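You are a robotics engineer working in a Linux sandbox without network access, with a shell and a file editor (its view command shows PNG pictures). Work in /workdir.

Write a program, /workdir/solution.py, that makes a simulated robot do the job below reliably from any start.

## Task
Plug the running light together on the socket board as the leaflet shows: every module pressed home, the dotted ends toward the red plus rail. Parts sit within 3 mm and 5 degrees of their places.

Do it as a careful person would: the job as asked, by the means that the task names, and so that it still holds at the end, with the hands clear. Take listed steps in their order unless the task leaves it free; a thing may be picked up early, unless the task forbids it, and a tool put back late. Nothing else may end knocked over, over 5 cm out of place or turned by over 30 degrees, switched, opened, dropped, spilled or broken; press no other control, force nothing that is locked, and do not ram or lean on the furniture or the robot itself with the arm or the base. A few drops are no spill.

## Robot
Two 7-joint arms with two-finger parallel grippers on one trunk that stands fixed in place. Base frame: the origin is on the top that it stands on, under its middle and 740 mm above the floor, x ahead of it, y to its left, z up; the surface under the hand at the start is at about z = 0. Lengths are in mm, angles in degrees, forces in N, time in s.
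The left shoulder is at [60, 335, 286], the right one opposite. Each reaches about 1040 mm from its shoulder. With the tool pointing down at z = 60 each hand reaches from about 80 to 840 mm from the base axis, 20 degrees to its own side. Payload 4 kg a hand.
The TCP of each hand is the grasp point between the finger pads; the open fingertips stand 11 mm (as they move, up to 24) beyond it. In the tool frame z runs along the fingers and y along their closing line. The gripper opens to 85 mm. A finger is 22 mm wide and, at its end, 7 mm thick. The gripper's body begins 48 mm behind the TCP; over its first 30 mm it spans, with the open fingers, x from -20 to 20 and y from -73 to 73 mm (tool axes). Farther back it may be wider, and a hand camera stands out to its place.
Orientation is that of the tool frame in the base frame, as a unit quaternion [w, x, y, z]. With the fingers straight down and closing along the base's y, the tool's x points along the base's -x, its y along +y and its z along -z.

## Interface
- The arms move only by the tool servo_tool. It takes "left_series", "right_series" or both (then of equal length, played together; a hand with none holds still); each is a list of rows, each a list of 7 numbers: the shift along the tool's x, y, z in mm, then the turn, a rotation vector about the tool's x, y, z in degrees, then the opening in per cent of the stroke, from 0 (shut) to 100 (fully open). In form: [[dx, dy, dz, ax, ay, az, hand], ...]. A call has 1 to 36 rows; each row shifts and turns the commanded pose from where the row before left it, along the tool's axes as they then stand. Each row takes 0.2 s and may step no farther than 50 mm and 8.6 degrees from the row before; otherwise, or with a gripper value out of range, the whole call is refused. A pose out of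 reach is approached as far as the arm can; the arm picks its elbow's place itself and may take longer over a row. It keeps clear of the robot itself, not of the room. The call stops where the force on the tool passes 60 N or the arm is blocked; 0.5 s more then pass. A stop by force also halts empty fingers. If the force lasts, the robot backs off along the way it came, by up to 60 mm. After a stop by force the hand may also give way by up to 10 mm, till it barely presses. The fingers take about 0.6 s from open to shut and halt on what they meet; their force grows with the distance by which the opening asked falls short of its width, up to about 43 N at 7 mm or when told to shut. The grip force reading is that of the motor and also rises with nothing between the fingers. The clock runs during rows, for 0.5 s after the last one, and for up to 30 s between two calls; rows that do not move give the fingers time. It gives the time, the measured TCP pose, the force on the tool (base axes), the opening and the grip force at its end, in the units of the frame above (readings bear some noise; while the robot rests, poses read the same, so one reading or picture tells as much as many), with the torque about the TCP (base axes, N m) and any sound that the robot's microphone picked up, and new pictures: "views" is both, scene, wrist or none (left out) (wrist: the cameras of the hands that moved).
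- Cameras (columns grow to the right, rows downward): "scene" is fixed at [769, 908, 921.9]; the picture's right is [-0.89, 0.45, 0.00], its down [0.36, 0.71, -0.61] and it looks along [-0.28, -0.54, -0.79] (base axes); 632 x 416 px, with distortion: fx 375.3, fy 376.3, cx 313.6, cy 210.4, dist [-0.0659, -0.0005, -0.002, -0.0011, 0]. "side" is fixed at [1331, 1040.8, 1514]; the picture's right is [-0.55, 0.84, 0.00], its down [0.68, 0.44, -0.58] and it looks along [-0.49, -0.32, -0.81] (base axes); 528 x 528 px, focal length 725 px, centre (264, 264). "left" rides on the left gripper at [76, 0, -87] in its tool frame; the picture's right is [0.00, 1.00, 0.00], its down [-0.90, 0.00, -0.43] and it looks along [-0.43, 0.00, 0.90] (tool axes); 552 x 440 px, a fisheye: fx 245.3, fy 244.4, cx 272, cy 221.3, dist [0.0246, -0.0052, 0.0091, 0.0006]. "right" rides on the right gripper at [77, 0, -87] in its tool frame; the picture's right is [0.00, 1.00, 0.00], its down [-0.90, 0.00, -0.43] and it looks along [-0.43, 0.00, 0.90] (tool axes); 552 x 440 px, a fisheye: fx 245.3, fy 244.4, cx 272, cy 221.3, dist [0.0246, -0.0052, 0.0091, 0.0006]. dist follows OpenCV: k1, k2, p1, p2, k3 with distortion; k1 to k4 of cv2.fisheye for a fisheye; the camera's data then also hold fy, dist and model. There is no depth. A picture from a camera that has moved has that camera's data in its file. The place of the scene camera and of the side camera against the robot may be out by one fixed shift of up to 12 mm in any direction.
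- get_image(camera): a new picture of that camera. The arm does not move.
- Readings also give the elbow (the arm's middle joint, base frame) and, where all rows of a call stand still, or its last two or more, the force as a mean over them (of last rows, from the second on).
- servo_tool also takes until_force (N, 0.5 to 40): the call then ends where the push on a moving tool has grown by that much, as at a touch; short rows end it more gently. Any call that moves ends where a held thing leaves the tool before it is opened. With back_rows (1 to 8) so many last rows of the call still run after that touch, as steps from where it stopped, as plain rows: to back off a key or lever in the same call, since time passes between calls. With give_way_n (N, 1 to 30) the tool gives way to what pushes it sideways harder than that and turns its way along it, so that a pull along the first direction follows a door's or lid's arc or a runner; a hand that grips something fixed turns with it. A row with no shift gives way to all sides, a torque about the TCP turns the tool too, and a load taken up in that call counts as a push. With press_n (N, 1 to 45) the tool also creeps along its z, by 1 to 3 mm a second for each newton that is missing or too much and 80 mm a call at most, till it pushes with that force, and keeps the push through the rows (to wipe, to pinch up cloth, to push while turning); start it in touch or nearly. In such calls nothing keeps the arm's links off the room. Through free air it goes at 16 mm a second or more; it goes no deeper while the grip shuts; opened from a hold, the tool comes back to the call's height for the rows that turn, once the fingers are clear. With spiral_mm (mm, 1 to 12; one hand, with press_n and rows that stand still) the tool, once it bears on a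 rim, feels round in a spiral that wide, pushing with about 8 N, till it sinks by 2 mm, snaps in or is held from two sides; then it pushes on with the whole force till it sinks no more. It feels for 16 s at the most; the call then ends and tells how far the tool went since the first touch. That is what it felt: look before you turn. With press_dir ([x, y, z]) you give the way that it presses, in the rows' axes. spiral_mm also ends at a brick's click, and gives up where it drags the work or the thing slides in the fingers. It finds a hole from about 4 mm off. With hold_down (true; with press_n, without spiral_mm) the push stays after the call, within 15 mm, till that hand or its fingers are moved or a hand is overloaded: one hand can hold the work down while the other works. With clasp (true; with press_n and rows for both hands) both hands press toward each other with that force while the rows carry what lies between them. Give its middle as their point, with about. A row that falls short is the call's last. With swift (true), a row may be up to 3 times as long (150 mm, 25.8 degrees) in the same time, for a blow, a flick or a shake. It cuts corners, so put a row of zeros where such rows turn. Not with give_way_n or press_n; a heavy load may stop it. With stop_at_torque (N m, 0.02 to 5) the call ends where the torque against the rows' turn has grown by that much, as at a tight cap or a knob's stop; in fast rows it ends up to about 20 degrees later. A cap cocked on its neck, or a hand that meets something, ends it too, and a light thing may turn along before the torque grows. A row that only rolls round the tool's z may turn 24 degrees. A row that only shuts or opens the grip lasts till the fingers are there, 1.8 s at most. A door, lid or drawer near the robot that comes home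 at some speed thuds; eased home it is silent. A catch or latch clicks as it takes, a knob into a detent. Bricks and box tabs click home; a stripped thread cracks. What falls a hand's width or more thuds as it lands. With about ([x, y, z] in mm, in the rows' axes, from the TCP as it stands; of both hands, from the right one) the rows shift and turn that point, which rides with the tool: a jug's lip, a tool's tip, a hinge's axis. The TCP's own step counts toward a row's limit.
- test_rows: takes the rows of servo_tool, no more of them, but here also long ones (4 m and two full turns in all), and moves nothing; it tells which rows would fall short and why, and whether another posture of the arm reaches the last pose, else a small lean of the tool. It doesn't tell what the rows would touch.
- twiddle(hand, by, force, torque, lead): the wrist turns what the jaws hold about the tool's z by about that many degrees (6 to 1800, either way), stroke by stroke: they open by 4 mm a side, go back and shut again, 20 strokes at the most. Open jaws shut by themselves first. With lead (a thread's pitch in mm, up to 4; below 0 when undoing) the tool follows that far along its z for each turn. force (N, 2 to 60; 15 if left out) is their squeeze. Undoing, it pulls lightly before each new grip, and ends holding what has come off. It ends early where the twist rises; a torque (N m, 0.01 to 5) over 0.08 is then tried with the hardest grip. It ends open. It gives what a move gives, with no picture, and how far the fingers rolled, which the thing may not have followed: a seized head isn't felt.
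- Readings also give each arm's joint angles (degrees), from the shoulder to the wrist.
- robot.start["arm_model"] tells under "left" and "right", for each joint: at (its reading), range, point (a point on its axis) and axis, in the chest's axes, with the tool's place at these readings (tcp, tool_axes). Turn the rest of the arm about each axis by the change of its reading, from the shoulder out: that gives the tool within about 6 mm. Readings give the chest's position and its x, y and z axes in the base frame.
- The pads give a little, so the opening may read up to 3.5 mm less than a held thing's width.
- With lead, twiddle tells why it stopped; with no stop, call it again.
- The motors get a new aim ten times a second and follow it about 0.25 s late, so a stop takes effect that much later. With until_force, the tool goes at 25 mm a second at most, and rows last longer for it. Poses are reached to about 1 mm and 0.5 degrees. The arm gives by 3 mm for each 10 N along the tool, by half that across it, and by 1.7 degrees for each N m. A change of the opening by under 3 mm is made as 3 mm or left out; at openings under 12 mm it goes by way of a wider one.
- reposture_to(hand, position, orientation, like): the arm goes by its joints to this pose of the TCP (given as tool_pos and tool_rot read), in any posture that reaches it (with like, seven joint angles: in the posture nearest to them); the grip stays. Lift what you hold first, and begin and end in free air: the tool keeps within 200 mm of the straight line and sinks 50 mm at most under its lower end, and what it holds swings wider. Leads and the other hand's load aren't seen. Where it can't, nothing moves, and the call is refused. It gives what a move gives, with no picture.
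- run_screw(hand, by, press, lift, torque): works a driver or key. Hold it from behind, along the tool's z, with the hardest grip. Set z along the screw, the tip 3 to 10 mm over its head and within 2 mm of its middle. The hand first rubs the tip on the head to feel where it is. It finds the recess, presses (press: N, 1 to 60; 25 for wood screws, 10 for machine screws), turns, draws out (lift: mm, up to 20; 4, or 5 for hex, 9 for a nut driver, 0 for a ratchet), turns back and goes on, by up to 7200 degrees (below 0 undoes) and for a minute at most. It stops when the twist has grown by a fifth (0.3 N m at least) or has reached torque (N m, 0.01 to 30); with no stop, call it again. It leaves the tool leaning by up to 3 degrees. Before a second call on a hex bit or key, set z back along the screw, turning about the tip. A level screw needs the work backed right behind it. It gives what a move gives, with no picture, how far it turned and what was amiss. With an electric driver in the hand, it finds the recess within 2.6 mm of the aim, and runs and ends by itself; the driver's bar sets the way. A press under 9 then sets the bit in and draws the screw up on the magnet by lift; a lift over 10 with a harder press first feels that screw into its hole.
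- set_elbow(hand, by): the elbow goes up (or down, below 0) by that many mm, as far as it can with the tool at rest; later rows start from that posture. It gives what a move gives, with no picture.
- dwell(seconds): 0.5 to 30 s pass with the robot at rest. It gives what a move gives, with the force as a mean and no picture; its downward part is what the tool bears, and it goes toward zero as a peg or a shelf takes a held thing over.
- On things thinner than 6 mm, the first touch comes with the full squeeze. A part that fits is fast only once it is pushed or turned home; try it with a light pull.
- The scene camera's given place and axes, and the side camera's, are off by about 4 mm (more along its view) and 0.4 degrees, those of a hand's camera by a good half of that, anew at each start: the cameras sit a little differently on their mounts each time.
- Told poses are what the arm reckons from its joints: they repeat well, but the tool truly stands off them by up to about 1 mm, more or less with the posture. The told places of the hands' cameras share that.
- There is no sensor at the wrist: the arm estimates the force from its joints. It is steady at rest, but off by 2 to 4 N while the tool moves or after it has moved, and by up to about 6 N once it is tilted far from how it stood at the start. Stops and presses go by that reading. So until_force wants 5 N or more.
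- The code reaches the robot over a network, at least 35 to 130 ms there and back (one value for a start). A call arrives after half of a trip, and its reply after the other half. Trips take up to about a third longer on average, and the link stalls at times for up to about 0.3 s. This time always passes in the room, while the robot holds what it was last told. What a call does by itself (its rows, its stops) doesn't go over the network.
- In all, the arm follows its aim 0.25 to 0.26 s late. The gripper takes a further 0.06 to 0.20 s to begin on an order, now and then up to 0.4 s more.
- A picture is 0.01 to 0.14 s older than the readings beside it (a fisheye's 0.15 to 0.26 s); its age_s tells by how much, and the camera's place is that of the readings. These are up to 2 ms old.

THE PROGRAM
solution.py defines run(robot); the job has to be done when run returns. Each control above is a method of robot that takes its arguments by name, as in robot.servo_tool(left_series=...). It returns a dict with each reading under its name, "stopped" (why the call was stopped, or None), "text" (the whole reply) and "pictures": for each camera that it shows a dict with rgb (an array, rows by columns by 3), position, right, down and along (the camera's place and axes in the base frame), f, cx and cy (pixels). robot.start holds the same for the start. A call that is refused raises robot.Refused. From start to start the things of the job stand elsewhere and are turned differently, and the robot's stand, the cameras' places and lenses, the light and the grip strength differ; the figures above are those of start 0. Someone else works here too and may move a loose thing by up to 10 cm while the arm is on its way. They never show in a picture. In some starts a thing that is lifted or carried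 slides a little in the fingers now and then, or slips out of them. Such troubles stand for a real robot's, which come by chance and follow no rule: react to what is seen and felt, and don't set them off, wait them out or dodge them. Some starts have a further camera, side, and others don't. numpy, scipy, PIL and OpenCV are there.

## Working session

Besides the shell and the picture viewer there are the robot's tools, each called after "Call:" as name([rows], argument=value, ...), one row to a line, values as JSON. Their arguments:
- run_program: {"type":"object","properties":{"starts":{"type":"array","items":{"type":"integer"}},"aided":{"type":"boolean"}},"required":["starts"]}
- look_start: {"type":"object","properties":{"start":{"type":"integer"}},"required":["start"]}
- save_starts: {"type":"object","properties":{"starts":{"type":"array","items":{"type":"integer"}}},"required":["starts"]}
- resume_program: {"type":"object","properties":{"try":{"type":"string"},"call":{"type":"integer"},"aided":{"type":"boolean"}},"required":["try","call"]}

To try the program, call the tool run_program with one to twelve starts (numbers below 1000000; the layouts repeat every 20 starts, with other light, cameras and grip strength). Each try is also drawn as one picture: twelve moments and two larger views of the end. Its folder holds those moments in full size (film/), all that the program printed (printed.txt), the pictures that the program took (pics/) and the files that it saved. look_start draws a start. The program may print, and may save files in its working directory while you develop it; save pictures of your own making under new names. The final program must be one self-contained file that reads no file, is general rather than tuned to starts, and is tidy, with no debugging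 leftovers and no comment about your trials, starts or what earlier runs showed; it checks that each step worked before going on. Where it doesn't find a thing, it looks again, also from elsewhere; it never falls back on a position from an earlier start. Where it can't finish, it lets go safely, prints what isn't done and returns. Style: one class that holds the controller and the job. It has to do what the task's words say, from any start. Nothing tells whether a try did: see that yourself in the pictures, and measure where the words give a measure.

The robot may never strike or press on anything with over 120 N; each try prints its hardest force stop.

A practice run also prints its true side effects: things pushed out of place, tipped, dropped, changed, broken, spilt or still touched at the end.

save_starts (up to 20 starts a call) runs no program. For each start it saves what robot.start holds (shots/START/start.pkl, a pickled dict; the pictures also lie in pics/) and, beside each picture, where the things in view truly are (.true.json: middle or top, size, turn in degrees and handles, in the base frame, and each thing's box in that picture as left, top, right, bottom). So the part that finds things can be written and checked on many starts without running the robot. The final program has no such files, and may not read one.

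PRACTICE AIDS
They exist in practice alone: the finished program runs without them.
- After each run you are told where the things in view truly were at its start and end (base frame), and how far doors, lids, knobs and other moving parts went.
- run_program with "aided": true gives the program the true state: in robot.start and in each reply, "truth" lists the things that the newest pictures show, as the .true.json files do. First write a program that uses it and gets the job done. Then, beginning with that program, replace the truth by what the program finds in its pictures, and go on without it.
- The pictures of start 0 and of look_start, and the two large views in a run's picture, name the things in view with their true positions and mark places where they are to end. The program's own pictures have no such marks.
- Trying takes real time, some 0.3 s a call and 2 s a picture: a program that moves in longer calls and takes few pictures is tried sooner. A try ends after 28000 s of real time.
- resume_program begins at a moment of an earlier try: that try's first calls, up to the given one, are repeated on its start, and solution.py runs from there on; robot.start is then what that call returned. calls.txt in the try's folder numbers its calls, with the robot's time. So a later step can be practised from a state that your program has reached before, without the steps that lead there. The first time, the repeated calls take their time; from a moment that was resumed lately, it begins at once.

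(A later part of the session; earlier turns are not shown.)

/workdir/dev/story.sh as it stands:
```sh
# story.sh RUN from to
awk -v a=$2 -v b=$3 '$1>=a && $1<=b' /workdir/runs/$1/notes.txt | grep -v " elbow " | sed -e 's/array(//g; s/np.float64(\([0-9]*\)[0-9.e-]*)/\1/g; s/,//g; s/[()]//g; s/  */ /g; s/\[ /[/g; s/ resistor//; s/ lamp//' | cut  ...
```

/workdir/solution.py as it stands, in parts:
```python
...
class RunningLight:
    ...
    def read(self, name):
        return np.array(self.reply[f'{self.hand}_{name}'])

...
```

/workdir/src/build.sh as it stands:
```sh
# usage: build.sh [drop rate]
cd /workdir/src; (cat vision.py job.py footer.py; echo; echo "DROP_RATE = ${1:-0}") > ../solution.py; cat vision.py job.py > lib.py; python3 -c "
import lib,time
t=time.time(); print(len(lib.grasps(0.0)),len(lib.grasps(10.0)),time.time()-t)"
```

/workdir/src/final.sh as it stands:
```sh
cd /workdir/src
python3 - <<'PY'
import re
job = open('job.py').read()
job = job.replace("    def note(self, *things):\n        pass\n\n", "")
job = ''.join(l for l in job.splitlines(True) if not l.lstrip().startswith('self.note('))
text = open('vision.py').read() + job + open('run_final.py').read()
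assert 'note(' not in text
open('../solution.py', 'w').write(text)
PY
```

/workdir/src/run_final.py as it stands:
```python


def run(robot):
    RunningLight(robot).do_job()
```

Call:
run_program(starts=[50,51,52,53,54,55,56,57])

```text
start 50: the program ran to its end; ended at 756 s after 415 calls; force stops 0; side effects: none; picture: runs/018_start50/film.png
truly, at the start (base frame, mm): fuse module middle [759.0, 502.0, 28.0], turned -135.0 degrees; orange resistor module middle [406.0, 221.0, 28.0], turned -135.0 degrees; brown resistor module middle [687.0, 575.0, 28.0], turned -135.0 degrees; capacitor module middle [755.0, 570.0, 28.0], turned -135.0 degrees; red lamp module middle [683.0, 642.0, 33.0], turned 45.0 degrees; link module middle [338.0, 225.0, 28.0], turned -135.0 degrees; transistor module middle [374.0, 189.0, 28.0], turned -135.0 degrees; orange resistor module middle [401.0, 289.0, 28.0], turned -135.0 degrees; brown resistor module middle [333.0, 293.0, 28.0], turned -135.0 degrees; capacitor module middle [715.0, 674.0, 28.0], turned 45.0 degrees; yellow lamp module middle [719.0, 606.0, 33.0], turned -135.0 degrees; link module middle [437.0, 253.0, 28.0], turned -135.0 degrees; transistor module middle [365.0, 325.0, 28.0], turned -135.0 degrees; orange resistor module middle [302.0, 261.0, 28.0], turned -135.0 degrees; brown resistor module middle [723.0, 538.0, 28.0], turned -135.0 degrees; capacitor module middle [651.0, 611.0, 28.0], turned -135.0 degrees
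truly, at the end (base frame, mm): fuse module middle [696.0, 471.0, 32.0], turned 45.0 degrees; orange resistor module middle [664.0, 439.0, 32.0], turned -135.0 degrees; brown resistor module middle [632.0, 407.0, 32.0], turned -135.0 degrees; capacitor module middle [562.0, 414.0, 32.0], turned -135.0 degrees; red lamp module middle [594.0, 445.0, 37.0], turned -135.0 degrees; link module middle [460.0, 388.0, 32.0], turned -135.0 degrees; transistor module middle [492.0, 420.0, 32.0], turned -135.0 degrees; orange resistor module middle [600.0, 376.0, 32.0], turned -135.0 degrees; brown resistor module middle [505.0, 280.0, 32.0], turned -135.0 degrees; capacitor module middle [499.0, 350.0, 32.0], turned -135.0 degrees; yellow lamp module middle [530.0, 382.0, 37.0], turned -135.0 degrees; link module middle [588.0, 515.0, 32.0], turned -135.0 degrees; transistor module middle [429.0, 356.0, 32.0], turned -135.0 degrees; orange resistor module middle [537.0, 312.0, 32.0], turned -135.0 degrees; brown resistor module middle [569.0, 344.0, 32.0], turned -135.0 degrees; capacitor module middle [626.0, 477.0, 32.0], turned -135.0 degrees
The running light is plugged together.

start 51: the program ran to its end; ended at 762 s after 410 calls; force stops 0; side effects: none; picture: runs/018_start51/film.png
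truly, at the start (base frame, mm): fuse module middle [759.0, 502.0, 28.0], turned -135.0 degrees; orange resistor module middle [406.0, 221.0, 28.0], turned -135.0 degrees; brown resistor module middle [687.0, 575.0, 28.0], turned -135.0 degrees; capacitor module middle [755.0, 570.0, 28.0], turned -135.0 degrees; red lamp module middle [683.0, 642.0, 33.0], turned 45.0 degrees; link module middle [338.0, 225.0, 28.0], turned -135.0 degrees; transistor module middle [374.0, 189.0, 28.0], turned -135.0 degrees; orange resistor module middle [401.0, 289.0, 28.0], turned -135.0 degrees; brown resistor module middle [333.0, 293.0, 28.0], turned -135.0 degrees; capacitor module middle [715.0, 674.0, 28.0], turned 45.0 degrees; yellow lamp module middle [719.0, 606.0, 33.0], turned -135.0 degrees; link module middle [437.0, 253.0, 28.0], turned -135.0 degrees; transistor module middle [365.0, 325.0, 28.0], turned -135.0 degrees; orange resistor module middle [302.0, 261.0, 28.0], turned -135.0 degrees; brown resistor module middle [723.0, 538.0, 28.0], turned -135.0 degrees; capacitor module middle [651.0, 611.0, 28.0], turned -135.0 degrees
truly, at the end (base frame, mm): fuse module middle [696.0, 471.0, 32.0], turned 45.0 degrees; orange resistor module middle [664.0, 439.0, 32.0], turned -135.0 degrees; brown resistor module middle [632.0, 407.0, 32.0], turned -135.0 degrees; capacitor module middle [562.0, 414.0, 32.0], turned -135.0 degrees; red lamp module middle [594.0, 445.0, 37.0], turned -135.0 degrees; link module middle [460.0, 388.0, 32.0], turned -135.0 degrees; transistor module middle [492.0, 420.0, 32.0], turned -135.0 degrees; orange resistor module middle [600.0, 375.0, 32.0], turned -135.0 degrees; brown resistor module middle [505.0, 280.0, 32.0],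 turned -135.0 degrees; capacitor module middle [499.0, 350.0, 32.0], turned -135.0 degrees; yellow lamp module middle [530.0, 382.0, 37.0], turned -135.0 degrees; link module middle [588.0, 515.0, 32.0], turned -135.0 degrees; transistor module middle [429.0, 356.0, 32.0], turned -135.0 degrees; orange resistor module middle [537.0, 312.0, 32.0], turned -135.0 degrees; brown resistor module middle [569.0, 344.0, 32.0], turned -135.0 degrees; capacitor module middle [626.0, 477.0, 32.0], turned -135.0 degrees
The running light is plugged together.

start 52: the program ran to its end; ended at 791 s after 423 calls; force stops 0; side effects: none; picture: runs/018_start52/film.png
truly, at the start (base frame, mm): fuse module middle [759.0, 502.0, 28.0], turned -135.0 degrees; orange resistor module middle [406.0, 221.0, 28.0], turned -135.0 degrees; brown resistor module middle [687.0, 575.0, 28.0], turned -135.0 degrees; capacitor module middle [755.0, 570.0, 28.0], turned -135.0 degrees; red lamp module middle [683.0, 642.0, 33.0], turned 45.0 degrees; link module middle [338.0, 225.0, 28.0], turned -135.0 degrees; transistor module middle [374.0, 189.0, 28.0], turned -135.0 degrees; orange resistor module middle [401.0, 289.0, 28.0], turned -135.0 degrees; brown resistor module middle [333.0, 293.0, 28.0], turned -135.0 degrees; capacitor module middle [715.0, 674.0, 28.0], turned 45.0 degrees; yellow lamp module middle [719.0, 606.0, 33.0], turned -135.0 degrees; link module middle [437.0, 253.0, 28.0], turned -135.0 degrees; transistor module middle [365.0, 325.0, 28.0], turned -135.0 degrees; orange resistor module middle [302.0, 261.0, 28.0], turned -135.0 degrees; brown resistor module middle [723.0, 538.0, 28.0], turned -135.0 degrees; capacitor module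 middle [651.0, 611.0, 28.0], turned -135.0 degrees
truly, at the end (base frame, mm): fuse module middle [696.0, 471.0, 32.0], turned 45.0 degrees; orange resistor module middle [664.0, 439.0, 32.0], turned -135.0 degrees; brown resistor module middle [632.0, 407.0, 32.0], turned -135.0 degrees; capacitor module middle [562.0, 414.0, 32.0], turned -135.0 degrees; red lamp module middle [594.0, 445.0, 37.0], turned -135.0 degrees; link module middle [461.0, 388.0, 32.0], turned -135.0 degrees; transistor module middle [492.0, 420.0, 32.0], turned -135.0 degrees; orange resistor module middle [601.0, 375.0, 32.0], turned -135.0 degrees; brown resistor module middle [505.0, 280.0, 32.0], turned -135.0 degrees; capacitor module middle [498.0, 350.0, 32.0], turned -135.0 degrees; yellow lamp module middle [530.0, 382.0, 37.0], turned -135.0 degrees; link module middle [588.0, 515.0, 32.0], turned -135.0 degrees; transistor module middle [429.0, 356.0, 32.0], turned -135.0 degrees; orange resistor module middle [537.0, 312.0, 32.0], turned -135.0 degrees; brown resistor module middle [569.0, 344.0, 32.0], turned -135.0 degrees; capacitor module middle [626.0, 477.0, 32.0], turned -135.0 degrees
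The running light is plugged together.

start 53: the program ran to its end; ended at 760 s after 414 calls; force stops 0; side effects: none; picture: runs/018_start53/film.png
truly, at the start (base frame, mm): fuse module middle [759.0, 502.0, 28.0], turned -135.0 degrees; orange resistor module middle [406.0, 221.0, 28.0], turned -135.0 degrees; brown resistor module middle [687.0, 575.0, 28.0], turned -135.0 degrees; capacitor module middle [755.0, 570.0, 28.0], turned -135.0 degrees; red lamp module middle [683.0, 642.0, 33.0], turned 45.0 degrees; link module middle [338.0, 225.0, 28.0], turned -135.0 degrees; transistor module middle [374.0, 189.0, 28.0], turned -135.0 degrees; orange resistor module middle [401.0, 289.0, 28.0], turned -135.0 degrees; brown resistor module middle [333.0, 293.0, 28.0], turned -135.0 degrees; capacitor module middle [715.0, 674.0, 28.0], turned 45.0 degrees; yellow lamp module middle [719.0, 606.0, 33.0], turned -135.0 degrees; link module middle [437.0, 253.0, 28.0], turned -135.0 degrees; transistor module middle [365.0, 325.0, 28.0], turned -135.0 degrees; orange resistor module middle [302.0, 261.0, 28.0], turned -135.0 degrees; brown resistor module middle [723.0, 538.0, 28.0], turned -135.0 degrees; capacitor module middle [651.0, 611.0, 28.0], turned -135.0 degrees
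truly, at the end (base frame, mm): fuse module middle [696.0, 471.0, 32.0], turned -135.0 degrees; orange resistor module middle [664.0, 439.0, 32.0], turned -135.0 degrees; brown resistor module middle [632.0, 407.0, 32.0], turned -135.0 degrees; capacitor module middle [562.0, 414.0, 32.0], turned -135.0 degrees; red lamp module middle [594.0, 445.0, 37.0], turned -135.0 degrees; link module middle [460.0, 388.0, 32.0], turned -135.0 degrees; transistor module middle [492.0, 420.0, 32.0], turned -135.0 degrees; orange resistor module middle [600.0, 375.0, 32.0], turned -135.0 degrees; brown resistor module middle [505.0, 280.0, 32.0], turned -135.0 degrees; capacitor module middle [499.0, 350.0, 32.0], turned -135.0 degrees; yellow lamp module middle [530.0, 382.0, 37.0], turned -135.0 degrees; link module middle [588.0, 515.0, 32.0], turned -135.0 degrees; transistor module middle [428.0, 357.0, 32.0], turned -135.0 degrees; orange resistor module middle [537.0, 312.0, 32.0], turned -135.0 degrees; brown resistor module middle [569.0, 344.0, 32.0], turned -135.0 degrees; capacitor module middle [626.0, 477.0, 32.0], turned -135.0 degrees
The running light is plugged together.

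start 54: the program ran to its end; ended at 856 s after 448 calls; force stops 0; side effects: none; picture: runs/018_start54/film.png
truly, at the start (base frame, mm): fuse module middle [759.0, 502.0, 28.0], turned -135.0 degrees; orange resistor module middle [406.0, 221.0, 28.0], turned -135.0 degrees; brown resistor module middle [687.0, 575.0, 28.0], turned -135.0 degrees; capacitor module middle [755.0, 570.0, 28.0], turned -135.0 degrees; red lamp module middle [683.0, 642.0, 33.0], turned 45.0 degrees; link module middle [338.0, 225.0, 28.0], turned -135.0 degrees; transistor module middle [374.0, 189.0, 28.0], turned -135.0 degrees; orange resistor module middle [401.0, 289.0, 28.0], turned -135.0 degrees; brown resistor module middle [333.0, 293.0, 28.0], turned -135.0 degrees; capacitor module middle [715.0, 674.0, 28.0], turned 45.0 degrees; yellow lamp module middle [719.0, 606.0, 33.0], turned -135.0 degrees; link module middle [437.0, 253.0, 28.0], turned -135.0 degrees; transistor module middle [365.0, 325.0, 28.0], turned -135.0 degrees; orange resistor module middle [302.0, 261.0, 28.0], turned -135.0 degrees; brown resistor module middle [723.0, 538.0, 28.0], turned -135.0 degrees; capacitor module middle [651.0, 611.0, 28.0], turned -135.0 degrees
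truly, at the end (base frame, mm): fuse module middle [696.0, 471.0, 32.0], turned 45.0 degrees; orange resistor module middle [664.0, 439.0, 32.0], turned 45.0 degrees; brown resistor module middle [632.0, 407.0, 32.0], turned -135.0 degrees; capacitor module middle [562.0, 414.0, 32.0], turned -135.0 degrees; red lamp module middle [594.0, 445.0, 37.0], turned -135.0 degrees; link module middle [460.0, 388.0, 32.0], turned -135.0 degrees; transistor module middle [492.0, 420.0, 32.0], turned -135.0 degrees; orange resistor module middle [600.0, 375.0, 32.0], turned -135.0 degrees; brown resistor module middle [505.0, 280.0, 32.0], turned -135.0 degrees; capacitor module middle [499.0, 350.0, 32.0], turned -135.0 degrees; yellow lamp module middle [530.0, 382.0, 37.0], turned -135.0 degrees; link module middle [588.0, 515.0, 32.0], turned -135.0 degrees; transistor module middle [429.0, 356.0, 32.0], turned -135.0 degrees; orange resistor module middle [537.0, 312.0, 32.0], turned -135.0 degrees; brown resistor module middle [569.0, 344.0, 32.0], turned -135.0 degrees; capacitor module middle [626.0, 477.0, 32.0], turned -135.0 degrees
Setback: stopped in row 23 (left hand): the held thing left the tool; the commanded pose is now the measured one.
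The running light is plugged together.

start 55: the program ran to its end; ended at 916 s after 485 calls; force stops 0; side effects: none; picture: runs/018_start55/film.png
truly, at the start (base frame, mm): fuse module middle [759.0, 502.0, 28.0], turned -135.0 degrees; orange resistor module middle [406.0, 221.0, 28.0], turned -135.0 degrees; brown resistor module middle [687.0, 575.0, 28.0], turned -135.0 degrees; capacitor module middle [755.0, 570.0, 28.0], turned -135.0 degrees; red lamp module middle [683.0, 642.0, 33.0], turned 45.0 degrees; link module middle [338.0, 225.0, 28.0], turned -135.0 degrees; transistor module middle [374.0, 189.0, 28.0], turned -135.0 degrees; orange resistor module middle [401.0, 289.0, 28.0], turned -135.0 degrees; brown resistor module middle [333.0, 293.0, 28.0], turned -135.0 degrees; capacitor module middle [715.0, 674.0, 28.0], turned 45.0 degrees; yellow lamp module middle [719.0, 606.0, 33.0], turned -135.0 degrees; link module middle [437.0, 253.0, 28.0], turned -135.0 degrees; transistor module middle [365.0, 325.0, 28.0], turned -135.0 degrees; orange resistor module middle [302.0, 261.0, 28.0], turned -135.0 degrees; brown resistor module middle [723.0, 538.0, 28.0], turned -135.0 degrees; capacitor module middle [651.0, 611.0, 28.0], turned -135.0 degrees
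truly, at the end (base frame, mm): fuse module middle [696.0, 471.0, 32.0], turned 45.0 degrees; orange resistor module middle [664.0, 439.0, 32.0], turned -135.0 degrees; brown resistor module middle [632.0, 407.0, 32.0], turned -135.0 degrees; capacitor module middle [562.0, 414.0, 32.0], turned -135.0 degrees; red lamp module middle [594.0, 445.0, 37.0], turned -135.0 degrees; link module middle [460.0, 388.0, 32.0], turned -135.0 degrees; transistor module middle [492.0, 420.0, 32.0], turned -135.0 degrees; orange resistor module middle [600.0, 375.0, 32.0], turned -135.0 degrees; brown resistor module middle [505.0, 280.0, 32.0], turned -135.0 degrees; capacitor module middle [499.0, 350.0, 32.0], turned -135.0 degrees; yellow lamp module middle [530.0, 382.0, 37.0], turned -135.0 degrees; link module middle [588.0, 515.0, 32.0], turned -135.0 degrees; transistor module middle [429.0, 356.0, 32.0], turned -135.0 degrees; orange resistor module middle [537.0, 312.0, 32.0], turned -135.0 degrees; brown resistor module middle [569.0, 344.0, 32.0], turned -135.0 degrees; capacitor module middle [626.0, 477.0, 32.0], turned -135.0 degrees
Setback: stopped in row 23 (left hand): the held thing left the tool; the commanded pose is now the measured one.
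The running light is plugged together.

start 56: the program ran to its end; ended at 767 s after 426 calls; force stops 0; side effects: none; picture: runs/018_start56/film.png
truly, at the start (base frame, mm): fuse module middle [759.0, 502.0, 28.0], turned -135.0 degrees; orange resistor module middle [406.0, 221.0, 28.0], turned -135.0 degrees; brown resistor module middle [687.0, 575.0, 28.0], turned -135.0 degrees; capacitor module middle [755.0, 570.0, 28.0], turned -135.0 degrees; red lamp module middle [683.0, 642.0, 33.0], turned 45.0 degrees; link module middle [338.0, 225.0, 28.0], turned -135.0 degrees; transistor module middle [374.0, 189.0, 28.0], turned -135.0 degrees; orange resistor module middle [401.0, 289.0, 28.0], turned -135.0 degrees; brown resistor module middle [333.0, 293.0, 28.0], turned -135.0 degrees; capacitor module middle [715.0, 674.0, 28.0], turned 45.0 degrees; yellow lamp module middle [719.0, 606.0, 33.0], turned -135.0 degrees; link module middle [437.0, 253.0, 28.0], turned -135.0 degrees; transistor module middle [365.0, 325.0, 28.0], turned -135.0 degrees; orange resistor module middle [302.0, 261.0, 28.0], turned -135.0 degrees; brown resistor module middle [723.0, 538.0, 28.0], turned -135.0 degrees; capacitor module middle [651.0, 611.0, 28.0], turned -135.0 degrees
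truly, at the end (base frame, mm): fuse module middle [696.0, 471.0, 32.0], turned 45.0 degrees; orange resistor module middle [664.0, 439.0, 32.0], turned -135.0 degrees; brown resistor module middle [632.0, 407.0, 32.0], turned -135.0 degrees; capacitor module middle [562.0, 414.0, 32.0], turned -135.0 degrees; red lamp module middle [594.0, 446.0, 37.0], turned -135.0 degrees; link module middle [460.0, 388.0, 32.0], turned -135.0 degrees; transistor module middle [492.0, 420.0, 32.0], turned -135.0 degrees; orange resistor module middle [600.0, 375.0, 32.0], turned -135.0 degrees; brown resistor module middle [505.0, 280.0, 32.0], turned -135.0 degrees; capacitor module middle [499.0, 350.0, 32.0], turned -135.0 degrees; yellow lamp module middle [530.0, 382.0, 37.0], turned -135.0 degrees; link module middle [588.0, 515.0, 32.0], turned -135.0 degrees; transistor module middle [429.0, 356.0, 32.0], turned -135.0 degrees; orange resistor module middle [537.0, 312.0, 32.0], turned -135.0 degrees; brown resistor module middle [569.0, 344.0, 32.0], turned -135.0 degrees; capacitor module middle [626.0, 477.0, 32.0], turned -135.0 degrees
The running light is plugged together.

start 57: the program ran to its end; ended at 843 s after 458 calls; force stops 0; side effects: none; picture: runs/018_start57/film.png
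truly, at the start (base frame, mm): fuse module middle [759.0, 502.0, 28.0], turned -135.0 degrees; orange resistor module middle [406.0, 221.0, 28.0], turned -135.0 degrees; brown resistor module middle [687.0, 575.0, 28.0], turned -135.0 degrees; capacitor module middle [755.0, 570.0, 28.0], turned -135.0 degrees; red lamp module middle [683.0, 642.0, 33.0], turned 45.0 degrees; link module middle [338.0, 225.0, 28.0], turned -135.0 degrees; transistor module middle [374.0, 189.0, 28.0], turned -135.0 degrees; orange resistor module middle [401.0, 289.0, 28.0], turned -135.0 degrees; brown resistor module middle [333.0, 293.0, 28.0], turned -135.0 degrees; capacitor module middle [715.0, 674.0, 28.0], turned 45.0 degrees; yellow lamp module middle [719.0, 606.0, 33.0], turned -135.0 degrees; link module middle [437.0, 253.0, 28.0], turned -135.0 degrees; transistor module middle [365.0, 325.0, 28.0], turned -135.0 degrees; orange resistor module middle [302.0, 261.0, 28.0], turned -135.0 degrees; brown resistor module middle [723.0, 538.0, 28.0], turned -135.0 degrees; capacitor module middle [651.0, 611.0, 28.0], turned -135.0 degrees
truly, at the end (base frame, mm): fuse module middle [696.0, 471.0, 32.0], turned 45.0 degrees; orange resistor module middle [664.0, 439.0, 32.0], turned -135.0 degrees; brown resistor module middle [632.0, 407.0, 32.0], turned -135.0 degrees; capacitor module middle [562.0, 414.0, 32.0], turned -135.0 degrees; red lamp module middle [594.0, 445.0, 37.0], turned -135.0 degrees; link module middle [461.0, 388.0, 32.0], turned -135.0 degrees; transistor module middle [492.0, 420.0, 32.0], turned -135.0 degrees; orange resistor module middle [600.0, 375.0, 32.0], turned -135.0 degrees; brown resistor module middle [505.0, 280.0, 32.0],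 turned -135.0 degrees; capacitor module middle [499.0, 350.0, 32.0], turned -135.0 degrees; yellow lamp module middle [530.0, 382.0, 37.0], turned -135.0 degrees; link module middle [588.0, 515.0, 32.0], turned -135.0 degrees; transistor module middle [429.0, 356.0, 32.0], turned -135.0 degrees; orange resistor module middle [537.0, 312.0, 32.0], turned -135.0 degrees; brown resistor module middle [569.0, 344.0, 32.0], turned -135.0 degrees; capacitor module middle [626.0, 477.0, 32.0], turned -135.0 degrees
Setback: stopped in row 5 (left hand): the held thing left the tool; the commanded pose is now the measured one.
The running light is plugged together.
```

```bash
cd /workdir; python3 dev/entries.py '018_*' | head -3; grep -E "FREE|TROUBLE|CRASH|cpu" runs/018*/notes.txt | sed 's/runs.018_start//; s/.notes.txt//' | tr -s ' ' | cut -c1-120
```

```text
52 387 capacitor tries 2 snap; 52 726 transistor tries 3 snap; 
tries [  0 151   1   1] helds [  0   0 135  15   3]
held 3 [-0.3 -2.1 14.1  0.8  1. ] [-0.3 -1.8 14.3  0.8  1. ] [ 0.3  0.5 16.1  1.2  1. ] [ 0.7  0.5 17.3  1.4  1. ] [ 0.7  0.5 17.4  1.4  1. ]
50:690 v86 FREE 1 [-2.83 0.04 -0.34] [-0.04 0.22 -0.04] 0.53 0.98
50:756 v94 cpu 61.48
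51:762 v91 cpu 60.30
52:791 v94 cpu 62.78
53:760 v92 cpu 59.98
54:159 v22 TROUBLE stopped in row 23 (left hand): the held thing left the tool; the commanded pose is now the measured o
54:856 v99 cpu 64.03
55:697 v85 TROUBLE stopped in row 23 (left hand): the held thing left the tool; the commanded pose is now the measured o
55:916 v107 cpu 75.06
56:767 v95 cpu 58.93
57:660 v81 TROUBLE stopped in row 5 (left hand): the held thing left the tool; the commanded pose is now the measured on
57:843 v100 cpu 70.20
```

```bash
cd /workdir; sh dev/story.sh 018_start50 660 705 120; echo; sh dev/story.sh 018_start52 680 745 120; echo;  grep -h "plan plug" runs/018*/notes.txt | sed 's/np.float64//g' | awk '{print $6,$7}' | sort | uniq -c | sort -k1 -n -r | tr '\n' ' '
```

```text
660 v83 pressed [0.05 0.61 -0.76] True snap
664 v84 home transistor [0.09 -0.24 -0. ] 0.39 0.96 0.27
664 v84 plan plug True 0 15 48 [-45. -54. 30.] 15 15
669 v85 sighted transistor [-1.05 0.35 0.47] 0.73 0.96
675 v85 pick transistor 0 15 48.00 False [0.07 -0.29 -0.06]
676 v85 grip 35.2 [-0.2 -0.8 0. ]
690 v86 held [-1.52 0.16 2.19] [-0.01 -0.63 -0.07] 0.44 0.95 0.14 [0.08 -0.22]
690 v86 FREE 1 [-2.83 0.04 -0.34] [-0.04 0.22 -0.04] 0.53 0.98
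695 v87 held [0.27 -0.31 0.37] [0.05 -0.41 -0.03] 0.52 0.97 0.00 [-0.19 -0.32]
695 v87 aim [0.54 0.2 21.79]
698 v87 entered [-0.24 0.28 9.39] [-2.3 -2.3 4.8] False
700 v87 pressed [-0.09 -0.29 -0.82] True snap
704 v88 home transistor [0.31 0.18 0.24] 0.60 0.95 0.19
704 v88 plan plug True 90 10 32 [-135. 54. 30.] 9 9

680 v83 sighted transistor [-0.61 0.72 0.41] 0.74 0.93
688 v83 pick transistor 270 45 32.00 False [0.85 0.16 0.56]
689 v83 grip 18.9 [-2.3 2.1 -2.3]
705 v84 held [-0.99 -0.88 -0.75] [0.16 -0.04 0.08] 0.46 0.97 0.03 [-0.31 0.45]
710 v85 held [-0.84 -0.15 1.12] [0.01 -0.04 0.12] 0.41 0.94 0.11 [0.01 0.21]
710 v85 aim [-0. 0.08 23.36]
712 v85 entered [0.74 0.5 17.45] [1.1 -1.6 0.8] True
717 v86 held [-1.15 -0.85 -0.67] [0.59 -0.03 0.03] 0.54 0.97 0.01 [-0.13 0. ]
717 v86 aim [0.12 -0.88 19.51]
720 v86 entered [0.27 -2.07 16.05] [0.4 -0.3 1.4] True
723 v87 held [-0.95 -0.58 0.06] [0.13 -0.05 0.14] 0.54 0.97 0.02 [0.09 0.01]
723 v87 aim [0.24 0.31 21.67]
726 v87 entered [0.16 2.53 8.49] [-0.4 -0.8 4.8] False
728 v87 pressed [0.17 1.4 0.79] True snap
732 v88 home transistor [-0.1 0.66 0.74] 0.52 0.96 0.27
732 v88 plan plug True 270 10 32 [-135. 54. 30.] 9 9

     76 ((270, 0),      30 ((90, 0),       8 ((270, -15),       6 ((90, 35),       6 ((270, 30),       5 ((90, 10),       5 ((270, -5),       5 ((0, 15),       4 ((270, -10),       3 ((270, 45),       2 ((90, 30),       2 ((270, 25),       2 ((270, 10),       1 ((0, 10), 
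```

```bash
cd /workdir/src; sh build.sh 0.25
```

```text
21132 16452 0.9354450702667236
```

Call:
run_program(starts=[58,59,60,61,62])

```text
start 58: the program ran to its end; ended at 1398 s after 662 calls; force stops 0; side effects: none; picture: runs/019_start58/film.png
truly, at the start (base frame, mm): fuse module middle [759.0, 502.0, 28.0], turned -135.0 degrees; orange resistor module middle [406.0, 221.0, 28.0], turned -135.0 degrees; brown resistor module middle [687.0, 575.0, 28.0], turned -135.0 degrees; capacitor module middle [755.0, 570.0, 28.0], turned -135.0 degrees; red lamp module middle [683.0, 642.0, 33.0], turned 45.0 degrees; link module middle [338.0, 225.0, 28.0], turned -135.0 degrees; transistor module middle [374.0, 189.0, 28.0], turned -135.0 degrees; orange resistor module middle [401.0, 289.0, 28.0], turned -135.0 degrees; brown resistor module middle [333.0, 293.0, 28.0], turned -135.0 degrees; capacitor module middle [715.0, 674.0, 28.0], turned 45.0 degrees; yellow lamp module middle [719.0, 606.0, 33.0], turned -135.0 degrees; link module middle [437.0, 253.0, 28.0], turned -135.0 degrees; transistor module middle [365.0, 325.0, 28.0], turned -135.0 degrees; orange resistor module middle [302.0, 261.0, 28.0], turned -135.0 degrees; brown resistor module middle [723.0, 538.0, 28.0], turned -135.0 degrees; capacitor module middle [651.0, 611.0, 28.0], turned -135.0 degrees
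truly, at the end (base frame, mm): fuse module middle [696.0, 471.0, 32.0], turned -135.0 degrees; orange resistor module middle [600.0, 375.0, 32.0], turned -135.0 degrees; brown resistor module middle [632.0, 407.0, 32.0], turned -135.0 degrees; capacitor module middle [562.0, 414.0, 32.0], turned -135.0 degrees; red lamp module middle [594.0, 445.0, 37.0], turned -135.0 degrees; link module middle [460.0, 388.0, 32.0], turned -135.0 degrees; transistor module middle [492.0, 420.0, 32.0], turned -135.0 degrees; orange resistor module middle [664.0, 439.0, 32.0], turned -135.0 degrees; brown resistor module middle [505.0, 280.0, 32.0], turned -135.0 degrees; capacitor module middle [499.0, 350.0, 32.0], turned -135.0 degrees; yellow lamp module middle [530.0, 382.0, 37.0], turned -135.0 degrees; link module middle [588.0, 515.0, 32.0], turned -135.0 degrees; transistor module middle [429.0, 356.0, 32.0], turned -135.0 degrees; orange resistor module middle [537.0, 312.0, 32.0], turned -135.0 degrees; brown resistor module middle [569.0, 344.0, 32.0], turned -135.0 degrees; capacitor module middle [626.0, 477.0, 32.0], turned -135.0 degrees
The running light is plugged together.

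start 59: the program ran to its end; ended at 960 s after 513 calls; force stops 0; side effects: none; picture: runs/019_start59/film.png
truly, at the start (base frame, mm): fuse module middle [759.0, 502.0, 28.0], turned -135.0 degrees; orange resistor module middle [406.0, 221.0, 28.0], turned -135.0 degrees; brown resistor module middle [687.0, 575.0, 28.0], turned -135.0 degrees; capacitor module middle [755.0, 570.0, 28.0], turned -135.0 degrees; red lamp module middle [683.0, 642.0, 33.0], turned 45.0 degrees; link module middle [338.0, 225.0, 28.0], turned -135.0 degrees; transistor module middle [374.0, 189.0, 28.0], turned -135.0 degrees; orange resistor module middle [401.0, 289.0, 28.0], turned -135.0 degrees; brown resistor module middle [333.0, 293.0, 28.0], turned -135.0 degrees; capacitor module middle [715.0, 674.0, 28.0], turned 45.0 degrees; yellow lamp module middle [719.0, 606.0, 33.0], turned -135.0 degrees; link module middle [437.0, 253.0, 28.0], turned -135.0 degrees; transistor module middle [365.0, 325.0, 28.0], turned -135.0 degrees; orange resistor module middle [302.0, 261.0, 28.0], turned -135.0 degrees; brown resistor module middle [723.0, 538.0, 28.0], turned -135.0 degrees; capacitor module middle [651.0, 611.0, 28.0], turned -135.0 degrees
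truly, at the end (base frame, mm): fuse module middle [696.0, 471.0, 32.0], turned 45.0 degrees; orange resistor module middle [664.0, 439.0, 32.0], turned -135.0 degrees; brown resistor module middle [632.0, 407.0, 32.0], turned -135.0 degrees; capacitor module middle [562.0, 414.0, 32.0], turned -135.0 degrees; red lamp module middle [594.0, 445.0, 37.0], turned -135.0 degrees; link module middle [588.0, 515.0, 32.0], turned -135.0 degrees; transistor module middle [492.0, 420.0, 32.0], turned -135.0 degrees; orange resistor module middle [600.0, 375.0, 32.0], turned -135.0 degrees; brown resistor module middle [505.0, 280.0, 32.0], turned -135.0 degrees; capacitor module middle [499.0, 350.0, 32.0], turned -135.0 degrees; yellow lamp module middle [530.0, 382.0, 37.0], turned -135.0 degrees; link module middle [524.0, 452.0, 32.0], turned -135.0 degrees; transistor module middle [429.0, 356.0, 32.0], turned -135.0 degrees; orange resistor module middle [537.0, 312.0, 32.0], turned -135.0 degrees; brown resistor module middle [569.0, 344.0, 32.0], turned -135.0 degrees; capacitor module middle [626.0, 477.0, 32.0], turned -135.0 degrees
The running light is plugged together.

start 60: the program ran to its end; ended at 1101 s after 595 calls; force stops 0; side effects: none; picture: runs/019_start60/film.png
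truly, at the start (base frame, mm): fuse module middle [759.0, 502.0, 28.0], turned -135.0 degrees; orange resistor module middle [406.0, 221.0, 28.0], turned -135.0 degrees; brown resistor module middle [687.0, 575.0, 28.0], turned -135.0 degrees; capacitor module middle [755.0, 570.0, 28.0], turned -135.0 degrees; red lamp module middle [683.0, 642.0, 33.0], turned 45.0 degrees; link module middle [338.0, 225.0, 28.0], turned -135.0 degrees; transistor module middle [374.0, 189.0, 28.0], turned -135.0 degrees; orange resistor module middle [401.0, 289.0, 28.0], turned -135.0 degrees; brown resistor module middle [333.0, 293.0, 28.0], turned -135.0 degrees; capacitor module middle [715.0, 674.0, 28.0], turned 45.0 degrees; yellow lamp module middle [719.0, 606.0, 33.0], turned -135.0 degrees; link module middle [437.0, 253.0, 28.0], turned -135.0 degrees; transistor module middle [365.0, 325.0, 28.0], turned -135.0 degrees; orange resistor module middle [302.0, 261.0, 28.0], turned -135.0 degrees; brown resistor module middle [723.0, 538.0, 28.0], turned -135.0 degrees; capacitor module middle [651.0, 611.0, 28.0], turned -135.0 degrees
truly, at the end (base frame, mm): fuse module middle [696.0, 471.0, 32.0], turned 45.0 degrees; orange resistor module middle [664.0, 439.0, 32.0], turned -135.0 degrees; brown resistor module middle [632.0, 407.0, 32.0], turned -135.0 degrees; capacitor module middle [499.0, 350.0, 32.0], turned -135.0 degrees; red lamp module middle [594.0, 445.0, 37.0], turned -135.0 degrees; link module middle [461.0, 388.0, 32.0], turned -135.0 degrees; transistor module middle [492.0, 420.0, 32.0], turned -135.0 degrees; orange resistor module middle [537.0, 312.0, 32.0], turned -135.0 degrees; brown resistor module middle [505.0, 280.0, 32.0],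 turned -135.0 degrees; capacitor module middle [562.0, 414.0, 32.0], turned -135.0 degrees; yellow lamp module middle [530.0, 382.0, 37.0], turned -135.0 degrees; link module middle [588.0, 516.0, 32.0], turned -135.0 degrees; transistor module middle [429.0, 356.0, 32.0], turned -135.0 degrees; orange resistor module middle [601.0, 375.0, 32.0], turned -135.0 degrees; brown resistor module middle [569.0, 344.0, 32.0], turned -135.0 degrees; capacitor module middle [626.0, 477.0, 32.0], turned -135.0 degrees
The running light is plugged together.

start 61: the program ran to its end; ended at 1220 s after 632 calls; force stops 0; side effects: none; picture: runs/019_start61/film.png
truly, at the start (base frame, mm): fuse module middle [759.0, 502.0, 28.0], turned -135.0 degrees; orange resistor module middle [406.0, 221.0, 28.0], turned -135.0 degrees; brown resistor module middle [687.0, 575.0, 28.0], turned -135.0 degrees; capacitor module middle [755.0, 570.0, 28.0], turned -135.0 degrees; red lamp module middle [683.0, 642.0, 33.0], turned 45.0 degrees; link module middle [338.0, 225.0, 28.0], turned -135.0 degrees; transistor module middle [374.0, 189.0, 28.0], turned -135.0 degrees; orange resistor module middle [401.0, 289.0, 28.0], turned -135.0 degrees; brown resistor module middle [333.0, 293.0, 28.0], turned -135.0 degrees; capacitor module middle [715.0, 674.0, 28.0], turned 45.0 degrees; yellow lamp module middle [719.0, 606.0, 33.0], turned -135.0 degrees; link module middle [437.0, 253.0, 28.0], turned -135.0 degrees; transistor module middle [365.0, 325.0, 28.0], turned -135.0 degrees; orange resistor module middle [302.0, 261.0, 28.0], turned -135.0 degrees; brown resistor module middle [723.0, 538.0, 28.0], turned -135.0 degrees; capacitor module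 middle [651.0, 611.0, 28.0], turned -135.0 degrees
truly, at the end (base frame, mm): fuse module middle [696.0, 471.0, 32.0], turned -135.0 degrees; orange resistor module middle [600.0, 375.0, 32.0], turned -135.0 degrees; brown resistor module middle [632.0, 407.0, 32.0], turned -135.0 degrees; capacitor module middle [562.0, 414.0, 32.0], turned -135.0 degrees; red lamp module middle [594.0, 445.0, 37.0], turned -135.0 degrees; link module middle [460.0, 388.0, 32.0], turned -135.0 degrees; transistor module middle [492.0, 420.0, 32.0], turned -135.0 degrees; orange resistor module middle [537.0, 312.0, 32.0], turned -135.0 degrees; brown resistor module middle [505.0, 280.0, 32.0], turned -135.0 degrees; capacitor module middle [499.0, 350.0, 32.0], turned -135.0 degrees; yellow lamp module middle [531.0, 382.0, 37.0], turned -135.0 degrees; link module middle [524.0, 452.0, 32.0], turned -135.0 degrees; transistor module middle [428.0, 357.0, 32.0], turned -135.0 degrees; orange resistor module middle [664.0, 439.0, 32.0], turned 45.0 degrees; brown resistor module middle [569.0, 344.0, 32.0], turned -135.0 degrees; capacitor module middle [626.0, 477.0, 32.0], turned -135.0 degrees
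The running light is plugged together.

start 62: the program ran to its end; ended at 980 s after 515 calls; force stops 0; side effects: none; picture: runs/019_start62/film.png
truly, at the start (base frame, mm): fuse module middle [759.0, 502.0, 28.0], turned -135.0 degrees; orange resistor module middle [406.0, 221.0, 28.0], turned -135.0 degrees; brown resistor module middle [687.0, 575.0, 28.0], turned -135.0 degrees; capacitor module middle [755.0, 570.0, 28.0], turned -135.0 degrees; red lamp module middle [683.0, 642.0, 33.0], turned 45.0 degrees; link module middle [338.0, 225.0, 28.0], turned -135.0 degrees; transistor module middle [374.0, 189.0, 28.0], turned -135.0 degrees; orange resistor module middle [401.0, 289.0, 28.0], turned -135.0 degrees; brown resistor module middle [333.0, 293.0, 28.0], turned -135.0 degrees; capacitor module middle [715.0, 674.0, 28.0], turned 45.0 degrees; yellow lamp module middle [719.0, 606.0, 33.0], turned -135.0 degrees; link module middle [437.0, 253.0, 28.0], turned -135.0 degrees; transistor module middle [365.0, 325.0, 28.0], turned -135.0 degrees; orange resistor module middle [302.0, 261.0, 28.0], turned -135.0 degrees; brown resistor module middle [723.0, 538.0, 28.0], turned -135.0 degrees; capacitor module middle [651.0, 611.0, 28.0], turned -135.0 degrees
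truly, at the end (base frame, mm): fuse module middle [696.0, 471.0, 32.0], turned 45.0 degrees; orange resistor module middle [664.0, 439.0, 32.0], turned -135.0 degrees; brown resistor module middle [632.0, 407.0, 32.0], turned -135.0 degrees; capacitor module middle [562.0, 414.0, 32.0], turned -135.0 degrees; red lamp module middle [594.0, 445.0, 37.0], turned -135.0 degrees; link module middle [460.0, 388.0, 32.0], turned -135.0 degrees; transistor module middle [492.0, 420.0, 32.0], turned -135.0 degrees; orange resistor module middle [600.0, 376.0, 32.0], turned -135.0 degrees; brown resistor module middle [505.0, 280.0, 32.0], turned -135.0 degrees; capacitor module middle [499.0, 350.0, 32.0], turned -135.0 degrees; yellow lamp module middle [530.0, 382.0, 37.0], turned -135.0 degrees; link module middle [588.0, 515.0, 32.0], turned -135.0 degrees; transistor module middle [429.0, 356.0, 32.0], turned -135.0 degrees; orange resistor module middle [537.0, 312.0, 32.0], turned -135.0 degrees; brown resistor module middle [569.0, 344.0, 32.0], turned -135.0 degrees; capacitor module middle [626.0, 477.0, 32.0], turned -135.0 degrees
The running light is plugged together.
```

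```bash
cd /workdir; sh src/final.sh; python3 dev/entries.py '019_*' | head -2; grep -c INJECTED runs/019*/notes.txt | tr '\n' ' '; grep -E "FREE|TROUBLE|CRASH|cpu|ROOM" runs/019*/notes.txt | grep -v injected | sed 's/runs.019_start//; s/.notes.txt//' | tr -s ' ' | cut -c1-100
```

```text
tries [ 0 97] helds [ 0  0 86  8  3]
runs/019_start58/notes.txt:3 runs/019_start59/notes.txt:2 runs/019_start60/notes.txt:3 runs/019_start61/notes.txt:3 runs/019_start62/notes.txt:1 58:1398 v152 cpu 96.21
59:960 v111 cpu 75.02
60:506 v60 TROUBLE stopped in row 18 (left hand): the held thing left the tool; the commanded pose i
60:1101 v124 cpu 85.09
61:1220 v132 cpu 94.34
62:349 v44 TROUBLE stopped in row 6 (left hand): the held thing left the tool; the commanded pose is
62:980 v112 cpu 76.70
```

```bash
cd /workdir; sh src/final.sh; cp solution.py src/final_020.py; python3 -c "import ast;ast.parse(open('solution.py').read())"; awk 'length>120{print FNR": "length}' solution.py; grep -nE "note|pickle|open\(|DROP|truth|start [0-9]|import " solution.py; grep -n -A21 "def see_held" solution.py; tail -22 solution.py
```

```text
7:import functools
8:import itertools
9:from types import SimpleNamespace
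11:import cv2
12:import numpy as np
13:from numpy.linalg import inv, norm
14:from scipy.optimize import least_squares, linear_sum_assignment
15:from scipy.spatial.transform import Rotation
1266:        """Where a step was broken off: lays aside what the hand holds or notes where it lost it; brings the hand up."""
1184:    def see_held(self):
1185-        """Measures how the module sits in the fingers now, and how the hand stands over the board."""
1186-        held, view = self.held, self.look()
1187-        kind, doubt, closing = held.module.kind, held.module.doubt, np.abs(held.pose[1, :3])
1188-
1189-        def fit_from(pose, shift, turn):
1190-            spread = np.r_[(1 - closing) * shift + 0.7 * closing, turn * closing + 0.3]
1191-            return fit_module(kind, [view], view.tool @ pose, spread)
1192-
1193-        # A module mostly just slides down between the pads; a shift has to show clearly, and a turn even more so.
1194-        slid = held.gripped @ frame((0, 0, (inv(held.gripped) @ held.pose)[2, 3]))
1195-        fits = [fit_from(slid, (doubt, doubt, 5), 0.4 * doubt), fit_from(held.pose, (3, 3, 5), 0),
1196-                fit_from(held.pose, 6, 10)]
1197-        change = np.argmax([fit.score - 0.1 * k for k, fit in enumerate(fits)])
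1198-        fit = fits[change]
1199-        held.pose = inv(view.tool) @ fit.pose
1200-        if change:
1201-            held.gripped = held.pose
1202-        if fit.edges < 0.3 or 0 < fit.symbol < 0.5 or norm(turn_of(held.grasp.pose @ held.pose)) > 25:
1203-            raise RuntimeError(f'the {kind.name} is not in the fingers as it should be')
1204-        self.board = self.board @ frame(board_offset(view))
1205-
                    self.forget(module)

    def not_done(self):
        return [kind.name for kind in KINDS if not self.places or self.free_places(kind)]

    def do_job(self):
        if self.attempt(self.prepare, tries=3):
            for _ in range(3):
                self.given_up = []
                for kind in KINDS:
                    self.plug_in(kind)
                if self.attempt(self.inspect) and not self.not_done():
                    break
            self.attempt(self.withdraw, tries=3)
        if self.not_done():
            print('Not plugged in:', ', '.join(self.not_done()))
        else:
            print('The running light is plugged together.')


def run(robot):
    RunningLight(robot).do_job()
```

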